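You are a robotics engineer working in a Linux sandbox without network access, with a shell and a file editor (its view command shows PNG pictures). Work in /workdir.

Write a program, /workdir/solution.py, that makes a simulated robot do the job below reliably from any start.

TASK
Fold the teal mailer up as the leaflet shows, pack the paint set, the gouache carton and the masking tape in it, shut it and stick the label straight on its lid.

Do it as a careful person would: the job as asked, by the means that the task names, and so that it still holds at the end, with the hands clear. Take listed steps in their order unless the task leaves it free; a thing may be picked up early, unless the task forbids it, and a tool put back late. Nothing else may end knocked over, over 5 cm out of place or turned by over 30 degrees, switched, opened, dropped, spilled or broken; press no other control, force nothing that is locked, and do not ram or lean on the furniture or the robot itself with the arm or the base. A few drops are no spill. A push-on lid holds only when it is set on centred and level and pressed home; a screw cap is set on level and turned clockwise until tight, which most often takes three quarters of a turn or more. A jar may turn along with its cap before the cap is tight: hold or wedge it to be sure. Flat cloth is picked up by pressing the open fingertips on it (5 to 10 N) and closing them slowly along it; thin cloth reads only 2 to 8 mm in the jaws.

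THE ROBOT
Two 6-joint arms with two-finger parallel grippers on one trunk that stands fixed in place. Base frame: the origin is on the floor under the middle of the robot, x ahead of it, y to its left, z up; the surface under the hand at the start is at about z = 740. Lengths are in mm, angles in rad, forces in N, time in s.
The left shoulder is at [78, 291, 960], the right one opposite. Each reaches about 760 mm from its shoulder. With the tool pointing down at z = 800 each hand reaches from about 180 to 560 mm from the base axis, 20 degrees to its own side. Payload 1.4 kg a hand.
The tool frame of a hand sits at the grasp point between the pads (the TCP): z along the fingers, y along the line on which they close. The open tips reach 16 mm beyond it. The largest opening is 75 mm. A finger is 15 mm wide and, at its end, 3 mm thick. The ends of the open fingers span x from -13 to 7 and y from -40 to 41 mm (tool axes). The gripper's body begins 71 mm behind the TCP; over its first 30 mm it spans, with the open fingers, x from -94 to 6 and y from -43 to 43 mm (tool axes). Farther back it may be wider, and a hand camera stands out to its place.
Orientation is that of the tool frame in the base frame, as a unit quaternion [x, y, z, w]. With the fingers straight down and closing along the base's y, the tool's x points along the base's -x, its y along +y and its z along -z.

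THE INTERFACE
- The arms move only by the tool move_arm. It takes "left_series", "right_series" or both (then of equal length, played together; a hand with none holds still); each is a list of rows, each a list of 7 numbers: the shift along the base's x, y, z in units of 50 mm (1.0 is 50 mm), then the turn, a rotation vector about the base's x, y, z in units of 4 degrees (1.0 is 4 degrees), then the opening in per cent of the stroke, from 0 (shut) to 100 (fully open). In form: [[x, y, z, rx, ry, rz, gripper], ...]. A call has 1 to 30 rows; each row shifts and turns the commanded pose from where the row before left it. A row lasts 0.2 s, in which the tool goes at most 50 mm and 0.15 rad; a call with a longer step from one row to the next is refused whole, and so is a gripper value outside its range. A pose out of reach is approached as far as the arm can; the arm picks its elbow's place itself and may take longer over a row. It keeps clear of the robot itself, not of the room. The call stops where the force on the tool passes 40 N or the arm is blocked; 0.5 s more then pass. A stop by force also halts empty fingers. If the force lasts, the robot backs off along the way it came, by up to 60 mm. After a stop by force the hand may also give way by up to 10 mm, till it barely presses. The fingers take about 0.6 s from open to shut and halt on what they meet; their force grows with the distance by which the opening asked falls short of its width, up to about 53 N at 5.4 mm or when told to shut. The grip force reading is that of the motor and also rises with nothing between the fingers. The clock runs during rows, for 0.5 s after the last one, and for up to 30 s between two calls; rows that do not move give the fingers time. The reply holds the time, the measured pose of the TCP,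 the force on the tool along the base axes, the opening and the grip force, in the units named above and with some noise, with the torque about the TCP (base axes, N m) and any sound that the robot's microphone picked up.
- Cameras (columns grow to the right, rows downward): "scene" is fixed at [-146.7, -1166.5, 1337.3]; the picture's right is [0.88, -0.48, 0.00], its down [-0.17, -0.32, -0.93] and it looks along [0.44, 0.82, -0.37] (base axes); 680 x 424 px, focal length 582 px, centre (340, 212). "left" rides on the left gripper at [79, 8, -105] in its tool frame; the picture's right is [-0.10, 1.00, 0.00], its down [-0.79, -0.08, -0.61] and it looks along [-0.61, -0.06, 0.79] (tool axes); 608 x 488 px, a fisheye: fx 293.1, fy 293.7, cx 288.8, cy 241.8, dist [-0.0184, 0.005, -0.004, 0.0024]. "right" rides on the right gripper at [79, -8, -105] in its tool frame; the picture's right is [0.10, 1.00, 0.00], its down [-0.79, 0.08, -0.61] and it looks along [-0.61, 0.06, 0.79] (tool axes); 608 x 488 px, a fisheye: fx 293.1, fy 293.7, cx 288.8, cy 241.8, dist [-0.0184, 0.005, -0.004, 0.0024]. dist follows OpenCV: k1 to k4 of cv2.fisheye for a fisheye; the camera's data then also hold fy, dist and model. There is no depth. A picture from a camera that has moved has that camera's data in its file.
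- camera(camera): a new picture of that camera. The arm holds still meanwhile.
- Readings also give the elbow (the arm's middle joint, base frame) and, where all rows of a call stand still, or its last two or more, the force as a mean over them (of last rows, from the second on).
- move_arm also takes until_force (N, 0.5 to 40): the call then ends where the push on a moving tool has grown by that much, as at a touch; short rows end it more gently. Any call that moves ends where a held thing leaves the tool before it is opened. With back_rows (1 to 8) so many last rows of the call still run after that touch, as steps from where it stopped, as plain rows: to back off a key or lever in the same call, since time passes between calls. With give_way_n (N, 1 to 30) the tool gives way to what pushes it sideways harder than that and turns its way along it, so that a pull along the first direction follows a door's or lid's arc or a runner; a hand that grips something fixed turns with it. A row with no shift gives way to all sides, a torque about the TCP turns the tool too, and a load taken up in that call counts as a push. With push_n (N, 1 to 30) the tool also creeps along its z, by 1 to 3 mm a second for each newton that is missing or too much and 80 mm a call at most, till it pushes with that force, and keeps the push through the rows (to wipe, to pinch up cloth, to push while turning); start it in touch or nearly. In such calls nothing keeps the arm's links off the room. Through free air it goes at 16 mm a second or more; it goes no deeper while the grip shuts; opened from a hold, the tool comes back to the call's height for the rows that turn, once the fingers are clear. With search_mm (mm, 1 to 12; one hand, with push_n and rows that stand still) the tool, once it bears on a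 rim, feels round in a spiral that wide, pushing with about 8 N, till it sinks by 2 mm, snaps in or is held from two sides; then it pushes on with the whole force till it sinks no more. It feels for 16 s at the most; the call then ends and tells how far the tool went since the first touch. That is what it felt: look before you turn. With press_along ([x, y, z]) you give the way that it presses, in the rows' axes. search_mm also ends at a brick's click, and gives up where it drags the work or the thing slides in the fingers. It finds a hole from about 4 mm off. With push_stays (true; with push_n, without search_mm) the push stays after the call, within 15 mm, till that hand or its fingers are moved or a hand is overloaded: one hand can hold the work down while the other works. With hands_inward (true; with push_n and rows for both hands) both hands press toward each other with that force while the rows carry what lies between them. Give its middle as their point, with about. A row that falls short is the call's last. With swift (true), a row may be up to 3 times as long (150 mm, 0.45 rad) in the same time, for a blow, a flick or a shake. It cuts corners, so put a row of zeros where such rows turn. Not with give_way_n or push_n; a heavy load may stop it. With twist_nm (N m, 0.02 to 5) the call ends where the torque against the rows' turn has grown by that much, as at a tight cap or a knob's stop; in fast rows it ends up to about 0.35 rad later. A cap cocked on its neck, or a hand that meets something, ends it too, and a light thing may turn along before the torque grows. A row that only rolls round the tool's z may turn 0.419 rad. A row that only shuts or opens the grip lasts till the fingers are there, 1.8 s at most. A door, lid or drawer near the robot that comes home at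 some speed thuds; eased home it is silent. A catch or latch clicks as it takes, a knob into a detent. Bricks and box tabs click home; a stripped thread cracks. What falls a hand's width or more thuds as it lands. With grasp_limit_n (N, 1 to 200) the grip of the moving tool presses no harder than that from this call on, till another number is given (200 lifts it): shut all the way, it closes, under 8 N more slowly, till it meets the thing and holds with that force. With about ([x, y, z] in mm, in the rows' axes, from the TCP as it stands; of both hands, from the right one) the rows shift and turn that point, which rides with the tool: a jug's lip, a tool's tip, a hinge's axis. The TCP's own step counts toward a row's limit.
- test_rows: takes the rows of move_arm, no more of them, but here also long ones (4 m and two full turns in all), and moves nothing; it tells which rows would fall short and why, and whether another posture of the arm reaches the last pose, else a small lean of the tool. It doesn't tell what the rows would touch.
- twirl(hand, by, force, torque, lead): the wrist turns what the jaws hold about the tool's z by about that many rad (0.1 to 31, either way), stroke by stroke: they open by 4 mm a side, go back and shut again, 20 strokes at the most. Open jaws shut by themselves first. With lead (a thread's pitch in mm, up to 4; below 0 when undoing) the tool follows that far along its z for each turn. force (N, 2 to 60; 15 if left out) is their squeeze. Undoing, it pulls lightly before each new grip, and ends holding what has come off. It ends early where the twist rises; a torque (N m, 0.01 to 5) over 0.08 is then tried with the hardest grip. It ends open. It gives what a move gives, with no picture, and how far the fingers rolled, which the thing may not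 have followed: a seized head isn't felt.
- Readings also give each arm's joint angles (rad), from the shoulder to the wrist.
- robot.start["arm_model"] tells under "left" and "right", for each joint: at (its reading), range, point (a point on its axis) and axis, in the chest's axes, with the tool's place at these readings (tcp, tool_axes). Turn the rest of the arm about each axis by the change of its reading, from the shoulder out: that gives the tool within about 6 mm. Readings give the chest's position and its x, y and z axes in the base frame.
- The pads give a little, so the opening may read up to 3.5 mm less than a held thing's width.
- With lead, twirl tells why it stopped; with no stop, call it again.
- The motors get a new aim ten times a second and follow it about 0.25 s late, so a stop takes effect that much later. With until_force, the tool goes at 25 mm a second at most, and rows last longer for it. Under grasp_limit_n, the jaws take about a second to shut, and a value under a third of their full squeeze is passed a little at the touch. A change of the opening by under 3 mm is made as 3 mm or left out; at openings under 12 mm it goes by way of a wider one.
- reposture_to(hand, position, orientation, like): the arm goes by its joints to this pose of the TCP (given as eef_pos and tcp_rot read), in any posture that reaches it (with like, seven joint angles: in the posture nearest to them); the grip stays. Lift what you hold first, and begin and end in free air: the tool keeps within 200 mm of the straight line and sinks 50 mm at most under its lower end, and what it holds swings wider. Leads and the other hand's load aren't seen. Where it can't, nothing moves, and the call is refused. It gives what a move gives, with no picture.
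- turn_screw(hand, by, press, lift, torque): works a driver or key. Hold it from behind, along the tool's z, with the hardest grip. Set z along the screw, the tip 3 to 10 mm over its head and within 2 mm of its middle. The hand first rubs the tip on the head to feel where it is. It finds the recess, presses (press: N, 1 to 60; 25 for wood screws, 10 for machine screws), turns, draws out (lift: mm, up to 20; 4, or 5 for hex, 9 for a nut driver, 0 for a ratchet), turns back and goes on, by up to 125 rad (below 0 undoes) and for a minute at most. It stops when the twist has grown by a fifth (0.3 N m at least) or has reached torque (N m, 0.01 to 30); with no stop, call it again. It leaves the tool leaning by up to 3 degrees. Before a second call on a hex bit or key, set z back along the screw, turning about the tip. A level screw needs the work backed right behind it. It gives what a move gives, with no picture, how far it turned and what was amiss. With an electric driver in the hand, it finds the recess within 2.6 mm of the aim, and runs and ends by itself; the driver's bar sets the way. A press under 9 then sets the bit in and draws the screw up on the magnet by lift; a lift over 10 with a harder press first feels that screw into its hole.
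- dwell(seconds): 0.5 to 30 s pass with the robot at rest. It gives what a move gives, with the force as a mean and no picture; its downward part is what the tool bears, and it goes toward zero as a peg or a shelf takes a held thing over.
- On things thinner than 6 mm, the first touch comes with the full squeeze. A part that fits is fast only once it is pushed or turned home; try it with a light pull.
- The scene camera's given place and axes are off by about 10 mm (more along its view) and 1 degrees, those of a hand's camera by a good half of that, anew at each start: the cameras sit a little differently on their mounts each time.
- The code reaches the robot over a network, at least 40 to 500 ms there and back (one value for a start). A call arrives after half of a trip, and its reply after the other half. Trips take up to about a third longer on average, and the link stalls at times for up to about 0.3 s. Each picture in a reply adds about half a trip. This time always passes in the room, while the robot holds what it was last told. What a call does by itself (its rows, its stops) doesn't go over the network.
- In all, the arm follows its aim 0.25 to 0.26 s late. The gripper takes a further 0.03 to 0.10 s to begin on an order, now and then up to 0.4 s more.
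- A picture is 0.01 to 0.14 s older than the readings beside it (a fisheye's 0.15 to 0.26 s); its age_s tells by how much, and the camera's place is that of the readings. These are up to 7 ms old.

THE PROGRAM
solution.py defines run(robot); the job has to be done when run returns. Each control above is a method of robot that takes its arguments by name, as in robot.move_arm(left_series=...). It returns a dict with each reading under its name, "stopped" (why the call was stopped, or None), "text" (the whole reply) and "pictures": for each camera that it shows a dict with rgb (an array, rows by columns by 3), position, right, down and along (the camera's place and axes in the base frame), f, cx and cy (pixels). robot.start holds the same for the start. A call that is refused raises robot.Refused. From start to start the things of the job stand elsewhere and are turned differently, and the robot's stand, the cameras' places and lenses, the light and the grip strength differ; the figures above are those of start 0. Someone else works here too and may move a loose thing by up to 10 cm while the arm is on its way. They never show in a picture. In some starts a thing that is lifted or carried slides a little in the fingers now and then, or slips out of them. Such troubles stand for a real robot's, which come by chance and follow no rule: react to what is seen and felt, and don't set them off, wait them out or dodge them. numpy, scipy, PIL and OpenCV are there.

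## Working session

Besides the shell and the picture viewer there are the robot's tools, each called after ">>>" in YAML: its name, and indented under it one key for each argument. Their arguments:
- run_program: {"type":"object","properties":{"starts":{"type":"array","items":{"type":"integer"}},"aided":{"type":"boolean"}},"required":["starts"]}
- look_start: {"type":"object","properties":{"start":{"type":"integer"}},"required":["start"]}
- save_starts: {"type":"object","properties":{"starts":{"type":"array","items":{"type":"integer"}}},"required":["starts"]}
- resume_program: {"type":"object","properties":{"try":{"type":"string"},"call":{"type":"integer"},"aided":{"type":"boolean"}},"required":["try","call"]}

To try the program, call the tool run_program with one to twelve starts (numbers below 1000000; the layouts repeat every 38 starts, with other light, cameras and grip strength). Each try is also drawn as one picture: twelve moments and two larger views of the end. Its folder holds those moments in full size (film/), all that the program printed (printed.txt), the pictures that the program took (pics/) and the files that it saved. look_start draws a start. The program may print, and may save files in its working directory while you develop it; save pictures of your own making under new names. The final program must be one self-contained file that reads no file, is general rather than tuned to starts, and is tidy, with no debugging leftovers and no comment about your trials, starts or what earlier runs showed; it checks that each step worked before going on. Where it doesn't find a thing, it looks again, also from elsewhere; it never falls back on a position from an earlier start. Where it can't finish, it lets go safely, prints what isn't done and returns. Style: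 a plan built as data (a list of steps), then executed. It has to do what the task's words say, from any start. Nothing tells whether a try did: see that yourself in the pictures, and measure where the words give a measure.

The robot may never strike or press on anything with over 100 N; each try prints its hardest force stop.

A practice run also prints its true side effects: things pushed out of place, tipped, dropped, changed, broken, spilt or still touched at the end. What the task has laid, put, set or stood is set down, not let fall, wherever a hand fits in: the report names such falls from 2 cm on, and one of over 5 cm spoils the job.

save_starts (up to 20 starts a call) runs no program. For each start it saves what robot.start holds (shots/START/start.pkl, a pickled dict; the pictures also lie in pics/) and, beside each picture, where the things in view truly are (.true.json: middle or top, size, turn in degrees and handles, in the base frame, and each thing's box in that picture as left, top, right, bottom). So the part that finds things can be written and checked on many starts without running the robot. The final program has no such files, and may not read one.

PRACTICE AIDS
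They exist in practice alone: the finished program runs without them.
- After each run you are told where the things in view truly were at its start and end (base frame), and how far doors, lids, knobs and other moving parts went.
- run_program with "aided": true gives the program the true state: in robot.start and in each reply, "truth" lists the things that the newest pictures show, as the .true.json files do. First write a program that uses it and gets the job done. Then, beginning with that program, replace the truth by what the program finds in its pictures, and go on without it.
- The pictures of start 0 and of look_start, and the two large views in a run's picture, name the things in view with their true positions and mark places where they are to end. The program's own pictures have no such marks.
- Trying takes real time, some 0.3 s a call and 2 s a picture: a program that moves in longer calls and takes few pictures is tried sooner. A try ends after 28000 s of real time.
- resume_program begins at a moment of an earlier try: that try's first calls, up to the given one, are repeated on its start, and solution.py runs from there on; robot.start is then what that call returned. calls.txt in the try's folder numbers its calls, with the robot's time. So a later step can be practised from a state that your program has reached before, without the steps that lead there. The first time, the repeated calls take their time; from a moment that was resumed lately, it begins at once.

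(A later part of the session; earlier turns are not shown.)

View /tmp/m.png

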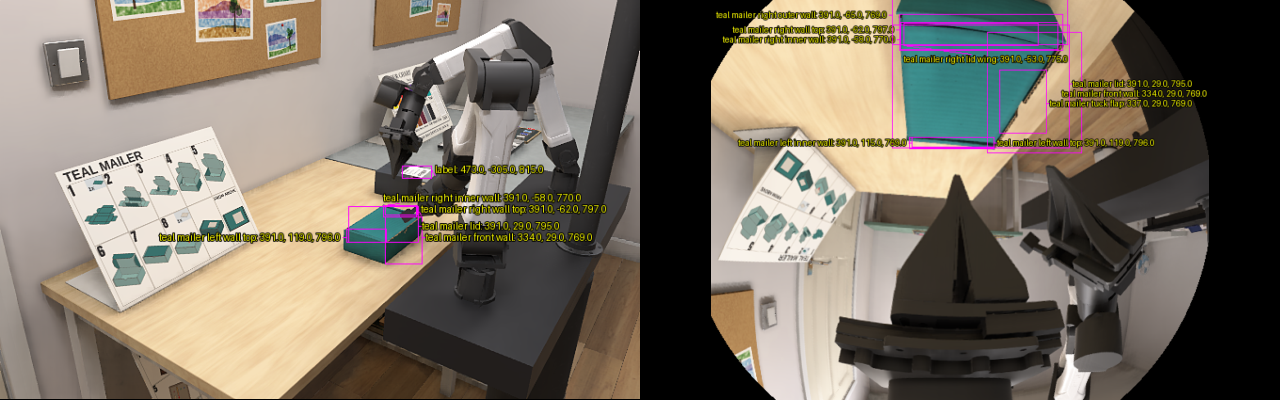

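```bash
cd /workdir; ls; ls v2; wc -l v2/*.py
```

```text
__pycache__
dev
pics
runs
shots
solution.py
start0
v2
c1.py
c2.py
c3.py
c4.py
c5.py
c6.py
dbg.py
dry.py
drypatch.py
f.sh
lib.py
m.sh
off.py
p.py
t.sh
x1.py
x10.py
x11.py
x12.py
x13.py
x14.py
x15.py
x16.py
x17.py
x18.py
x19.py
x2.py
x20.py
x21.py
x22.py
x23.py
x24.py
x25.py
x26.py
x27.py
x28.py
x3.py
x4.py
x5.py
x6.py
x7.py
x8.py
x9.py
y1.py
  143 v2/c1.py
  269 v2/c2.py
  180 v2/c3.py
   62 v2/c4.py
   55 v2/c5.py
  130 v2/c6.py
  148 v2/dbg.py
   24 v2/dry.py
    4 v2/drypatch.py
   14 v2/lib.py
   59 v2/off.py
    7 v2/p.py
    8 v2/x1.py
   19 v2/x10.py
   25 v2/x11.py
   27 v2/x12.py
   28 v2/x13.py
    5 v2/x14.py
    8 v2/x15.py
   14 v2/x16.py
    7 v2/x17.py
    8 v2/x18.py
    5 v2/x19.py
   11 v2/x2.py
    4 v2/x20.py
    7 v2/x21.py
    4 v2/x22.py
   11 v2/x23.py
    9 v2/x24.py
    3 v2/x25.py
    3 v2/x26.py
    8 v2/x27.py
    8 v2/x28.py
   20 v2/x3.py
   23 v2/x4.py
   15 v2/x5.py
   10 v2/x6.py
    7 v2/x7.py
   20 v2/x8.py
   25 v2/x9.py
  268 v2/y1.py
 1705 total
```

```bash
cd /workdir/v2; cat c1.py c2.py
```

```text
"""Folds a roll-end mailer, packs it, shuts it and labels it.

Lengths are in mm, forces in N, joint angles in rad and all other angles in degrees.
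The mailer's frame has its origin under the middle of the base, x to the right and y to the back wall.
"""
import math
import re

import cv2
import numpy as np
from numpy.linalg import inv, norm
from scipy.optimize import least_squares
from scipy.spatial.transform import Rotation

TABLE = 740.0
X, Y, Z = np.eye(3)
ZERO = np.zeros(3)


class Trouble(Exception):
    """Something did not go as it should."""


# ---------------------------------------------------------------- geometry

def unit(v):
    return np.asarray(v, float) / norm(v)


def sin(degrees):
    return math.sin(math.radians(degrees))


def cos(degrees):
    return math.cos(math.radians(degrees))


def bearing(degrees):
    return np.array([cos(degrees), sin(degrees), 0.0])


def wrap(degrees):
    return (degrees + 180) % 360 - 180


def from_rotvec(v):
    return cv2.Rodrigues(np.array(v, float))[0]


def to_rotvec(R):
    return cv2.Rodrigues(np.ascontiguousarray(R))[0].ravel()


def turn(axis, degrees):
    return from_rotvec(unit(axis) * math.radians(degrees))


def pose(p, R=np.eye(3)):
    T = np.eye(4)
    T[:3, :3], T[:3, 3] = R, p
    return T


def about(p, R):
    """The turn R about the point p."""
    return pose(p - R @ p, R)


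def on_table(x, y, yaw):
    return pose([x, y, TABLE], turn(Z, yaw))


def yaw_of(T):
    return math.degrees(math.atan2(T[1, 0], T[0, 0]))


def apply(T, points):
    return np.asarray(points, float) @ T[:3, :3].T + T[:3, 3]


def shifted(T, d):
    return pose(T[:3, 3] + d, T[:3, :3])


def nudged(T, x):
    """T moved along its own axes by x[:3] and turned about them by x[3:6] degrees."""
    return T @ pose(x[:3], from_rotvec(np.radians(x[3:6])))


def difference(A, B):
    """The shift and the rotation vector that take B to A."""
    return A[:3, 3] - B[:3, 3], to_rotvec(A[:3, :3] @ B[:3, :3].T)


def blend(A, B, t):
    d, w = difference(B, A)
    return pose(A[:3, 3] + d * t, from_rotvec(w * t) @ A[:3, :3])


def aim(toward, tilt, camera):
    """Tool axes: fingers down with the hand camera on one bearing, then tilted to point toward another."""
    x = bearing(camera)
    return turn(np.cross(bearing(toward), Z), tilt) @ np.c_[x, np.cross(-Z, x), -Z]


class Picture:
    """A picture with the lens and the pose of the camera that took it."""

    def __init__(self, data):
        self.rgb = data['rgb']
        self.focal = np.array([data['f'], data.get('fy', data['f'])])
        self.centre = np.array([data['cx'], data['cy']])
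        self.fisheye = np.array(data['dist']) if data.get('model') == 'fisheye' else None
        axes = np.c_[data['right'], data['down'], data['along']]
        self.pose = pose(data['position'], Rotation.from_matrix(axes).as_matrix())

    def stretch(self, angle):
        return np.polyval(np.r_[self.fisheye[::-1], 1], np.minimum(angle ** 2, 2.5))

    def project(self, points, T=None):
        T = self.pose if T is None else T
        p = (np.asarray(points, float) - T[:3, 3]) @ T[:3, :3]
        if self.fisheye is None:
            return p[..., :2] / np.maximum(p[..., 2:], 1.0) * self.focal + self.centre
        r = norm(p[..., :2], axis=-1, keepdims=True) + 1e-9
        angle = np.arctan2(r, p[..., 2:])
        return p[..., :2] / r * angle * self.stretch(angle) * self.focal + self.centre

    def on_level(self, pixels, z):
        """Where the rays through these pixels meet the height z."""
        x = (np.asarray(pixels, float) - self.centre) / self.focal
        angle = r = norm(x, axis=-1, keepdims=True) + 1e-9
        for _ in range(5):
            angle = np.arctan(r) if self.fisheye is None else r / self.stretch(angle)
        rays = np.concatenate([x / r * np.sin(angle), np.cos(angle)], -1) @ self.pose[:3, :3].T
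        return self.pose[:3, 3] + rays * (z - self.pose[2, 3]) / rays[..., 2:]

    def sample(self, pixels):
        """Colours at a two-dimensional array of pixels; black outside the picture."""
        uv = np.asarray(pixels, np.float32)
        return cv2.remap(self.rgb.astype(np.float32), uv[..., 0], uv[..., 1], cv2.INTER_LINEAR)


# ---------------------------------------------------------------- the arms

JOINTS = [0, 1, 3, 4, 5, 6]                                     # the readings that belong to real joints
STIFFNESS = np.array([80, 80, 80, 10, 10, 10]) * 1000.0         # of the motors, N mm a radian
FLEX = np.array([0.14, 0.14, 0.14, 0.07, 0.07, 0.02])           # unread give, as a share of the motors' give
STICTION = np.radians([0.14, 0.33, 0.27, 0.25, 0.24, 0.16])     # how far a moving joint trails its command
TIP = np.array([-2.0, 0.0, 15.0])                               # the middle of the shut fingertips, tool axes
OPEN_TIPS = np.array([[5.5, -39.0, 15.0], [5.5, 39.6, 15.0]])   # their corners as the hand camera sees them open
OPEN = 75.0


class Arm:
    """One arm: its fitted kinematics, its latest readings and what it was last told."""
    holding = adrift = False

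    def __init__(self, start, name):
        self.name, self.side = name, 1 if name == 'left' else -1
        model = start['arm_model'][name]
        chest = pose(start['chest position'], np.array(start['chest axes']).T)
        self.rest = np.array(model['at'])[JOINTS]
        self.limits = np.array(model['range'])[JOINTS].T
        self.points = apply(chest, model['point'])[JOINTS]
        self.axes = np.array([unit(chest[:3, :3] @ model['axis'][j]) for j in JOINTS])
        self.tool = chest @ pose(model['tcp'], Rotation.from_matrix(np.array(model['tool_axes']).T).as_matrix())
        self.read(start)
        self.given_mount = inv(self.reading) @ Picture(start['pictures'][name]).pose
        self.trim, self.lead = np.zeros(6), np.zeros(6)
        self.point, self.grip, self.holding = TIP, min(self.width, OPEN), False
        self.forget_commands()
        self.adopt(np.zeros(18))

    def read(self, reply):
        axes = Rotation.from_quat(reply[self.name + '_tcp_rot']).as_matrix()
        self.reading = pose(reply[self.name + '_eef_pos'], axes)
        self.q = np.array(reply[self.name + '_joint angles'])[JOINTS]
        self.width = reply[self.name + '_grip_width']

    def forget_commands(self):
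        self.sent, self.target = self.reading, self.q
        self.push, self.bend = ZERO, np.zeros(6)

    def adopt(self, fit):
        """Takes on joint offsets (6), a shift and a turn of the whole arm (6) and of its camera (6)."""
        self.fit, self.offsets = fit, np.radians(fit[:6])
        self.stand = shifted(about(self.points[0], from_rotvec(np.radians(fit[9:12]))), fit[6:9])
        self.mount = nudged(self.given_mount, fit[12:])

    def nominal(self, q):
        """The tool pose, joint points and joint axes that the controller reckons with."""
        T, points, axes = np.eye(4), [], []
        for point, axis, angle in zip(self.points, self.axes, q - self.rest):
            points.append(apply(T, point))
            axes.append(T[:3, :3] @ axis)
            T = T @ about(point, from_rotvec(axis * angle))
        return T @ self.tool, np.array(points), np.array(axes)

    def actual(self, q):
        """The real tool pose at these readings, with the offsets and the sag, and its Jacobian."""
        T, points, axes = self.nominal(q)
        places = np.array([points[1:3].mean(0), points[2:4].mean(0), points[4], apply(T, [-35, 0, -110])])
        weights = np.array([12, 12, 4.4, 11]) * (np.array([1, 2, 3, 5]) >= np.arange(6)[:, None])
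        moments = np.cross(weights @ places - weights.sum(1)[:, None] * points, -Z)
        T, points, axes = self.nominal(q + self.offsets + (moments * axes).sum(1) * FLEX / STIFFNESS)
        return self.stand @ T, np.r_[np.cross(axes, T[:3, 3] - points).T, axes.T]

    def solve(self, T, q, lever=200.0, margin=0.0):
        """Joint angles near q that bring the real tool to T, and the distance left."""
        low, high = self.limits[0] + margin, self.limits[1] - margin
        scale = np.repeat([1, lever], 3)
        for _ in range(50):
            now, J = self.actual(q)
            error, J = np.concatenate(difference(T, now)) * scale, J * scale[:, None]
            if norm(error) < 0.05:
                break
            for _ in range(2):
                step = np.linalg.solve(J.T @ J + 25 * np.eye(6), J.T @ error)
                J = J * ~((q <= low) & (step < 0) | (q >= high) & (step > 0))
            if np.abs(step).max() < 1e-4:
                break
            q = np.clip(q + step * min(1, 0.4 / np.abs(step).max()), low, high)
        return q, norm(error)

    def reaches(self, T, margin=0.15):
        q, left = self.solve(T, self.rest, margin=margin)
        return left < 1 and q[2] > 0.55

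    def loaded(self):
        """The joint readings with the give that the present load adds to them unread."""
        return self.q + FLEX * (self.q - self.target - self.bend)

    def now(self):
        return self.actual(self.loaded())[0]

    def goal(self):
        return self.actual(self.target)[0]

    def point_jacobian(self, q):
        T, J = self.actual(q)
        return J[:3] + np.cross(J[3:].T, T[:3, :3] @ self.point).T

    def give(self):
        """The compliance at the working point, mm a newton, in base axes."""
        J = self.point_jacobian(self.target)
        return J * (1 + FLEX) / STIFFNESS @ J.T

    def command(self, q, push):
        """The pose to ask for so that the joints end at q while the working point pushes with this force."""
        bend = self.point_jacobian(q).T @ push * (1 + FLEX) / STIFFNESS
        self.lead = np.clip(self.lead + (q + bend - self.target - self.bend) / 0.002, -1, 1)
        self.target, self.bend, self.push = q, bend, push
        return self.nominal(q + bend + self.trim + STICTION * self.lead)[0]

    def row(self, T, push, grip):
        """One row of move_arm toward the real pose T."""
        (q, left), self.grip = self.solve(T, self.target), grip
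        if left > 5:
            raise Trouble(f'the {self.name} hand cannot reach {T[:3, 3].round()}')
        d, w = difference(self.command(q, push), self.sent)
        if norm(d) < 0.1 and norm(w) < 1e-3:
            d = w = ZERO
        d, w = d * 49.5 / max(norm(d), 49.5), w * 0.148 / max(norm(w), 0.148)
        self.sent = pose(self.sent[:3, 3] + d, from_rotvec(w) @ self.sent[:3, :3])
        return [float(v) for v in (*d / 50, *np.degrees(w) / 4, 100 * self.grip / OPEN)]


def rows_needed(A, f, B, g, step):
    """How many rows take a tool from pose A and push f to B and g; it slows down where it comes into touch."""
    d, w = difference(B, A)
    most = (min(step, 3.5), 0.13, 1) if g.any() and not f.any() else (step, min(0.13, step / 120), 3)
    return max(1, math.ceil(max(norm(v) / m for v, m in zip((d, w, g - f), most)) - 0.01))


class Rig:
    """Both arms and the cameras."""
    clicks = 0

    def __init__(self, robot):
        self.robot, self.clicks = robot, 0
        self.left, self.right = self.arms = [Arm(robot.start, name) for name in ('left', 'right')]

    def move(self, ways, step=30, rest=0, **options):
        """Plays ways {arm: [(pose, push, opening), ...]} together, step mm a row, then stands for some rows."""
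        stops = {arm: [(arm.goal(), arm.push, arm.grip)] + way for arm, way in ways.items()}
        dense = {arm: [] for arm in ways}
        for k in range(1, max(map(len, stops.values()))):
            legs = {arm: (way[min(k, len(way)) - 1], way[min(k, len(way) - 1)]) for arm, way in stops.items()}
            n = max(rows_needed(*first[:2], *last[:2], step) for first, last in legs.values())
            for arm, ((A, f, u), (B, g, v)) in legs.items():
                dense[arm] += [(blend(A, B, t), f + (g - f) * t, u + (v - u) * t) for t in np.arange(1, n + 1) / n]
        self.play({arm: way + way[-1:] * rest for arm, way in dense.items()}, options)

    def play(self, ways, options):
        """Sends ways with one stop a row. A panel that springs out of open jaws halts both arms; they go on from there."""
        while any(ways.values()):
            standing = {arm: [(arm.goal(), arm.push, arm.grip)] for arm in self.arms}
            halt = self.send({arm.name + '_series': [arm.row(*stop) for stop in way[:30]]
                              for arm, way in ways.items()}, options)
            if halt:
                self.move({**standing, **{arm: [way[halt - 1]] for arm, way in ways.items()}}, step=10)
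            ways = {arm: way[halt or 30:] for arm, way in ways.items()}

    def send(self, rows, options):
        """Plays rows; gives the number of the row in which a harmless halt came, if one did."""
        reply = self.robot.move_arm(**rows, **options)
        stopped, self.clicks = reply['stopped'], self.clicks + reply['text'].count('click')
        for arm in self.arms:
            before = arm.reading
            arm.read(reply)
            if stopped or arm.name + ' hand out of reach' in reply['text']:
                arm.forget_commands()
                arm.sent, arm.adrift = arm.reading if arm.name + '_series' in rows else before, True
        halt = re.search(r'row (\d+) \((\w+) hand\): the held thing left', stopped or '')
        if halt and not getattr(self, halt[2]).holding:
            return int(halt[1])
        if stopped or 'out of reach' in reply['text']:
            raise Trouble(f"a move was cut short: {stopped or 'out of reach'}")

    def travel(self, arm, poses):
        """Takes a free hand straight through these poses, turning it as its joints allow."""
        way, q = [], arm.target
        for T in poses:
            goal = arm.solve(T, arm.rest, lever=40, margin=0.03)[0]
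            start = arm.actual(q)[0]
            d, w = difference(arm.actual(goal)[0], start)
            n = math.ceil(max(norm(d) / 36, norm(w) / 0.11, np.abs(goal - q).max() / 0.15, 0.1))
            for t in np.arange(1, n + 1) / n:
                between = q + (goal - q) * t
                straight = pose(start[:3, 3] + d * t, arm.actual(between)[0][:3, :3])
                way.append((arm.actual(arm.solve(straight, between, lever=40, margin=0.03)[0])[0], ZERO, arm.grip))
            q = goal
        self.move({arm: way}, step=42, rest=1)
        if arm.adrift:
            self.anchor(arm)

    def anchor(self, arm):
        """After a stop the commanded pose is only roughly known; this sets it outright."""
        try:
            arm.read(self.robot.reposture_to(
                hand=arm.name, position=arm.sent[:3, 3].tolist(), like=np.insert(arm.q, 2, 0).tolist(),
                orientation=Rotation.from_matrix(arm.sent[:3, :3]).as_quat().tolist()))
            arm.adrift = False
        except self.robot.Refused:
            pass

    def look(self, arm):
        picture = Picture(self.robot.camera(camera=arm.name)['pictures'][arm.name])
        picture.pose = arm.now() @ arm.mount
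        return picture


class Hand:
    """An arm that works in the frame of a thing; with mirror -1 that frame's x is read the other way round."""

    def __init__(self, rig, arm, thing, mirror=1):
        self.rig, self.arm, self.thing = rig, arm, thing
        self.flip, self.flip_tool = np.diag([mirror, 1.0, 1.0]), np.diag([1.0, mirror, 1.0])
        self.work_with(TIP)

    def work_with(self, point):
        """Makes this point of the tool the one that places and pushes refer to."""
        self.point, self.arm.point = np.array(point, float), self.flip_tool @ point

    def axes(self):
        return self.thing.frame[:3, :3] @ self.flip

    def pose(self, p, R):
        return pose(self.thing.frame[:3, 3] + self.axes() @ (p - R @ self.point), self.axes() @ R @ self.flip_tool)

    def local(self, T):
        """The working point and the tool axes of a tool pose."""
        R = self.axes().T @ T[:3, :3] @ self.flip_tool
        return self.axes().T @ (T[:3, 3] - self.thing.frame[:3, 3]) + R @ self.point, R

    def tip(self):
        return self.local(self.arm.now())[0]

    def goal(self):
        return self.local(self.arm.goal())

    def way(self, *stops):
        """Stops are (place, tool axes), followed by a push and an opening where these are wanted."""
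        def stop(p, R, push=ZERO, grip=self.arm.grip):
            return self.pose(np.array(p, float), R), self.axes() @ push, grip

        return {self.arm: [stop(*s) for s in stops]}

    def move(self, *stops, step=20, rest=0, grip=None, **options):
        if grip is not None:
            self.arm.grip = grip
        self.rig.move(self.way(*stops), step, rest, **options)

    def push(self, force, **options):
        self.move((*self.goal(), np.array(force, float)), **{'rest': 1, **options})

    def go(self, p, R, over=0, back=30, grip=None):
        """Rises to a height, crosses over, and comes in along the fingers."""
        if grip is not None:
            self.arm.grip = grip
        start, near = self.arm.goal(), self.pose(p - R[:, 2] * back, R)
        z = max(start[2, 3], near[2, 3], TABLE + over)
        self.rig.travel(self.arm, [shifted(T, Z * (z - T[2, 3])) for T in (start, near)] + [near])
        if back:
            self.move((p, R), step=12, rest=1)

    def withdraw(self, distance):
        """Eases off and backs out along the fingers."""
        p, R = self.goal()
        self.move((p, R), (p - R[:, 2] * distance, R), step=15)
```

```bash
cd /workdir/v2; cat c3.py c4.py c5.py
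```

```text
# ---------------------------------------------------------------- the mailer

BOARD = 3.0
SIDES = (1, -1)


def die_cut():
    """name: (parent, a point of the crease, the way from the crease to the free edge, outline), lying flat."""
    def whole(half):
        return half + [(-x, y) for x, y in half[::-1]]

    notch = [(5.5, -101.6), (9.5, -105.5), (10.9, -111)]
    panels = {
        'base': (None, None, None, whole([(93.2, -56.5), (93.2, 56.5)])),
        'front': ('base', (0, -56.5), (0, -1), whole(notch + [(89.9, -111), (89.9, -56.5)])),
        'back': ('base', (0, 56.5), (0, 1), whole([(89.9, 56.5), (89.9, 111.7)])),
        'lid': ('back', (0, 111.7), (0, 1), whole([(82, 111.7), (82, 221)])),
        'flap': ('lid', (0, 221), (0, 1), whole([(77, 221), (77, 248), (74.5, 258), (68.5, 264), (60, 267.5)])),
    }
    ear = [(89.9, 59), (137.7, 59), (141.9, 63.5), (141.9, 93.3), (117.5, 107.3), (89.9, 109.4)]
    wing = [(82, 113), (89.9, 115.5), (103, 123), (112, 133.5), (127.5, 159.5), (127.5, 198), (82, 213.5)]
    for s in SIDES:
        for name, parent, outline in (
                ('front ear', 'front', [(x, -y) for x, y in ear]), ('back ear', 'back', ear), ('wing', 'lid', wing),
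                ('outer', 'base', [(93.2, -57), (148.3, -57), (148.3, 57), (93.2, 57)]),
                ('top', ('outer', s), [(148.3, -53.8), (155.1, -53.8), (155.1, 53.8), (148.3, 53.8)]),
                ('inner', ('top', s), [(155.1, -53.8), (208, -50.4), (208, 50.4), (155.1, 53.8)])):
            panels[name, s] = (parent, (s * outline[0][0], 0), (s, 0), [(s * x, y) for x, y in outline])
    return panels


PANELS = die_cut()


def panel_pose(name, angles):
    """Carries points of the flat blank to where they lie with the creases at these angles."""
    parent, point, out, _ = PANELS[name]
    if parent is None:
        return np.eye(4)
    crease = about(np.r_[point, BOARD / 2], turn((out[1], -out[0], 0), angles.get(name, 0)))
    return panel_pose(parent, angles) @ crease


def rim(outline, step=6.0):
    """Points round an outline, and for each the way on and whether it lies well inside a straight edge."""
    points, ways, plain = [], [], []
    for a, b in zip(np.array(outline, float), np.roll(outline, -1, 0)):
        n = math.ceil(norm(b - a) / step)
        points += [np.r_[a + (b - a) * k / n, 0] for k in range(n)]
        ways += [np.r_[unit(b - a), 0]] * n
        plain += [False] + [True] * (n - 1)
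    return np.array(points), np.array(ways), np.array(plain)


RIMS = {name: rim(panel[3]) for name, panel in PANELS.items()}


def colours(rgb):
    """Which of these colours are the mailer's teal, and which the table's wood."""
    r, g, b = np.moveaxis(np.asarray(rgb, np.float32), -1, 0)
    teal = ((g - r) / (g + r + 20) > 0.14) & (g > 0.72 * b)
    return teal, ((r - b) / (r + b + 20) > 0.06) & (r > 70)


def cover(picture, T, angles, zoom=1):
    """The part of a picture that the mailer covers, seen from the pose T in its frame."""
    mask = np.zeros(np.array(picture.rgb.shape[:2]) * zoom, np.uint8)
    for name, (points, _, _) in RIMS.items():
        P = panel_pose(name, angles)
        for z in np.linspace(0, BOARD, 1 + 2 * zoom):
            uv = (picture.project(apply(P, points + Z * z), T) + 0.5) * zoom - 0.5
            cv2.fillPoly(mask, [np.clip(uv * 16, -1e6, 1e6).round().astype(np.int32)], 1, shift=4)
    return mask


def silhouette(picture, T, angles):
    """Points of the panels that bound the mailer in a picture: {name: points}, their pixels and normals."""
    mask = cover(picture, T, angles, 2)

    def covered(uv):
        u, v = np.clip((uv * 2 + 0.5).round().astype(int), 0, np.array(mask.shape[::-1]) - 1).T
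        return mask[v, u] > 0

    found, pixels, normals = {}, [], []
    for name, (points, ways, plain) in RIMS.items():
        P, points, ways = panel_pose(name, angles), points[plain], ways[plain]
        low, high = (picture.project(apply(P, points + Z * z), T) for z in (0, BOARD))
        along = picture.project(apply(P, points + ways), T) - low
        normal = along[:, ::-1] * [1, -1] / (norm(along, axis=1, keepdims=True) + 1e-9)
        points, low, high, normal = np.r_[points, points], np.r_[low, low], np.r_[high, high], np.r_[normal, -normal]
        upper = ((high - low) * normal).sum(1, keepdims=True) > 0
        uv = np.where(upper, high, low)
        keep = covered(uv - 2.5 * normal) & ~covered(uv + 1.2 * normal) & ~covered(uv + 5 * normal)
        found[name] = (points + upper * Z * BOARD)[keep]
        pixels.append(uv[keep])
        normals.append(normal[keep])
    return found, np.concatenate(pixels), np.concatenate(normals)


def find_edges(picture, pixels, normals, reach):
    """How far along each normal teal gives way to the table, and whether it does."""
    t = np.arange(-reach - 4, reach + 4.01, 0.5)
    rgb = picture.sample(pixels[:, None] + t[:, None] * normals[:, None])
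    (teal, wood), red = colours(rgb), rgb[..., 0]
    k, rows = np.arange(8, len(t) - 8), np.arange(len(pixels))
    rise = red[:, k + 1] + red[:, k + 2] - red[:, k - 1] - red[:, k - 2]
    rise *= (teal[:, k - 8] | teal[:, k - 5]) & wood[:, k + 6] & (red[:, k + 6] > 1.4 * red[:, k - 6])
    rise *= 1 - 0.3 * np.abs(t[k]) / reach
    best = rise.argmax(1) + 8
    near = red[rows[:, None], best[:, None] + np.arange(-6, 7)]
    low, high = near[:, :5].min(1, keepdims=True), near[:, -2:].mean(1, keepdims=True)
    share = np.clip((near - low) / np.maximum(high - low, 1), 0, 1)
    return t[best] + 0.5 * (6.5 - share.sum(1)), rise.max(1) > 15


def fit_silhouette(pictures, frame, angles, free=(), slack=(1.0, 0.2), reaches=(24, 14, 8, 4, 2)):
    """Fits the mailer's frame and the free creases to pictures whose cameras may be off by slack (mm, degrees).

    Gives the frame, the angles, the cameras' poses in that frame and the number of edge points that agree.
    """
    spread = np.r_[30, 30, 8, [25] * len(free), np.tile(np.repeat(slack, 3), len(pictures))]
    x, errors = np.zeros(len(spread)), np.zeros(0)

    def state(x):
        F = nudged(frame, [x[0], x[1], 0, 0, 0, x[2]])
        bent = {**angles, **{name: angles.get(name, 0) + d for name, d in zip(free, x[3:])}}
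        return F, bent, [inv(F) @ nudged(p.pose, d) for p, d in zip(pictures, x[3 + len(free):].reshape(-1, 6))]

    for reach in reaches:
        _, bent, cameras = state(x)
        matches = []
        for picture, T in zip(pictures, cameras):
            points, pixels, normals = silhouette(picture, T, bent)
            offsets, good = find_edges(picture, pixels, normals, reach) if len(pixels) else (pixels[:, 0], [])
            matches.append((points, pixels + normals * offsets[:, None], normals, good))

        def misfit(x):
            _, bent, cameras = state(x)
            poses, out = {name: panel_pose(name, bent) for name in PANELS}, []
            for picture, T, (points, pixels, normals, good) in zip(pictures, cameras, matches):
                places = np.concatenate([apply(poses[name], p) for name, p in points.items()])
                out.append(((picture.project(places, T) - pixels) * normals).sum(1)[good])
            return np.concatenate(out)

        errors = misfit(x)
        if len(errors) < 12:
            break
        J = np.array([(misfit(x + 0.05 * e) - errors) / 0.05 for e in np.eye(len(x))]).T
        for _ in range(6):
            scale = max(0.5, 1.5 * np.median(np.abs(errors)))
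            W = J.T / (1 + (errors / (2 * scale)) ** 2) / 4
            step = -np.linalg.solve(W @ J + np.diag(spread ** -2.0), W @ errors + x / spread ** 2)
            x, errors = x + step, errors + J @ step
    return (*state(x), int((np.abs(errors) < 1).sum()))


def find_blank(picture):
    """The flat blank's frame as one picture suggests it, by matching its shape to a view from above."""
    cell = 6.0
    xs, ys = np.arange(-100, 950, cell), np.arange(-650, 650, cell)
    grid = np.stack([*np.meshgrid(xs, ys), np.full((len(ys), len(xs)), TABLE)], -1)
    teal, wood = colours(picture.sample(picture.project(grid)))
    votes, best = np.float32(teal) - np.float32(wood), (0, None)
    for yaw in range(0, 360, 4):
        shape = np.zeros((101, 101), np.float32)
        for points, _, _ in RIMS.values():
            cv2.fillPoly(shape, [((points @ turn(Z, yaw).T)[:, :2] / cell + 50).round().astype(np.int32)], 1)
        shape = 2 * shape - cv2.dilate(shape, np.ones((13, 13)))
        _, score, _, (i, j) = cv2.minMaxLoc(cv2.filter2D(votes, -1, shape, borderType=cv2.BORDER_CONSTANT))
        best = max(best, (score, on_table(xs[i], ys[j], yaw)), key=lambda b: b[0])
    return best[1]


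def best_angle(picture, frame, angles, name, choices):
    """The angle of one crease at which the mailer covers the most teal and the least table in a picture."""
    teal, wood = colours(picture.rgb)
    votes, T = np.int8(teal) - np.int8(wood), inv(frame) @ picture.pose
    return max(choices, key=lambda angle: votes[cover(picture, T, {**angles, name: angle}) > 0].sum())


# ---------------------------------------------------------------- calibration

FIT_SPREAD = np.array([1.5, 2, 2, 4, 3, 3, 30, 30, 30, 0.5, 1, 0.5, 4, 4, 4, 1.5, 1.5, 1.5])

# Views of the blank: the hand's aim, then its place outward, inward and up from the blank's middle.
SURVEY_VIEWS = [
    ((0, 0, 180), (-70, 0, 170)), ((0, 0, 180), (-120, -30, 120)), ((40, 35, 220), (0, 0, 110)),
    ((70, 40, 150), (-20, 20, 110)), ((0, 15, 110), (-20, 30, 110)), ((-70, 35, 200), (-30, 0, 110)),
    ((0, 20, 260), (-20, -30, 110)), ((50, 45, 290), (-10, 0, 110)), ((0, 30, 180), (30, 0, 100)),
]


class Survey:
    """Fits the kinematics of both arms to views of the blank, which may have been moved between them."""

    def __init__(self, rig):
        self.arms, self.views, self.frames = rig.arms, [], []
        self.first = [(arm.q, arm.reading[:3, 3]) for arm in self.arms]

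    def add(self, arm, camera, frame, moved):
        """Takes in a view; camera is its pose in the blank's frame. Gives the blank's frame."""
        if moved or not self.frames:
            self.frames.append(frame)
        self.views.append((arm, arm.loaded(), camera, len(self.frames) - 1, arm.target + arm.trim - arm.q))
        x = np.concatenate([arm.fit for arm in self.arms] + [np.zeros(3 * len(self.frames))])
        self.frames = self.adopt(least_squares(self.misfit, x, loss='soft_l1', f_scale=2, max_nfev=12).x)
        return self.frames[-1]

    def adopt(self, x):
        for arm, fit in zip(self.arms, x[:36].reshape(2, 18)):
            arm.adopt(fit)
        return [nudged(F, [a, b, 0, 0, 0, c]) for F, (a, b, c) in zip(self.frames, x[36:].reshape(-1, 3))]

    def misfit(self, x):
        frames, out = self.adopt(x), [x[:36] / np.tile(FIT_SPREAD, 2), x[36:] / 100]
        for arm, q, camera, k, _ in self.views:
            d, w = difference(arm.actual(q)[0], frames[k] @ camera @ inv(arm.mount))
            out += [d / 0.8, w * 330]
        out += [(arm.actual(q)[0][:3, 3] - p) / 10 for arm, (q, p) in zip(self.arms, self.first)]
        return np.concatenate(out)

    def trim(self, arm):
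        """Makes up for the steady part of the joints' lag behind their commands."""
        views = [view for view in self.views if view[0] is arm][1:]
        jacobians = [arm.actual(view[1])[1] * np.repeat([1, 100], 3)[:, None] for view in views]
        normal = sum(J.T @ J for J in jacobians) + 100 ** 2 * np.eye(6)
        arm.trim = np.linalg.solve(normal, sum(J.T @ J @ view[4] for J, view in zip(jacobians, views)))


def shoulder(arm):
    """The foot of the axis that the arm swings about."""
    return np.r_[arm.points[0, :2], TABLE]


def heading(d):
    return math.degrees(math.atan2(d[1], d[0]))


def parking(arm):
    return pose([270, arm.side * 330, TABLE + 220], aim(0, 0, 180))


# ---------------------------------------------------------------- the job

class Mailer:
    """Where the mailer is taken to lie, and how far each of its creases is taken to be bent."""

    def __init__(self):
        self.frame, self.angles = None, {}


class Job:
    def __init__(self, robot):
        self.rig, self.mailer = Rig(robot), Mailer()
        self.survey = Survey(self.rig)

    def hands(self, side):
        """The hand on this side of the mailer and the other one, in a frame that has that side at +x."""
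        near, far = self.rig.arms[::-side]
        return Hand(self.rig, near, self.mailer, side), Hand(self.rig, far, self.mailer, side)

    def park(self, arm):
        start, end = arm.goal(), parking(arm)
        self.rig.travel(arm, [shifted(start, Z * max(0, TABLE + 150 - start[2, 3])), end])

    def view_blank(self, arm, picture):
        """Adds one picture of the flat blank to the survey."""
        known = sum(view[0] is arm for view in self.survey.views) >= 3
        frame, _, (camera,), count = fit_silhouette([picture], find_blank(picture), {}, (), (15, 3), (30, 20, 12, 6, 3, 2))
        if count >= 70:
            before = self.mailer.frame
            moved = before is None or norm(apply(frame, CORNERS) - apply(before, CORNERS), axis=1).max() > (15 if known else 70)
            self.mailer.frame = self.survey.add(arm, camera, frame, moved)

    def calibrate(self):
        rig = self.rig
        for arm in rig.arms:
            self.view_blank(arm, rig.look(arm))
        if self.mailer.frame is None:
            raise Trouble('the blank is not to be seen')
        for arm, other in (rig.arms, rig.arms[::-1]):
            self.park(other)
            for (toward, tilt, camera), (out, inward, up) in SURVEY_VIEWS:
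                middle = apply(self.mailer.frame, [0, 40, 0])
                middle[:2] = np.clip(middle[:2], [340, -130], [440, 130])
                way = heading(middle - shoulder(arm))
                T = pose(middle + bearing(way) * out + bearing(way - 90 * arm.side) * inward + Z * up,
                         aim(way - arm.side * toward, tilt, way - arm.side * camera))
                for _ in range(10):
                    if not arm.reaches(T):
                        T = shifted(T, -15 * bearing(way))
                rig.travel(arm, [T])
                self.view_blank(arm, rig.look(arm))
            self.survey.trim(arm)


CORNERS = np.array([[-208, 0, 0], [208, 0, 0], [0, 267, 0]])
```

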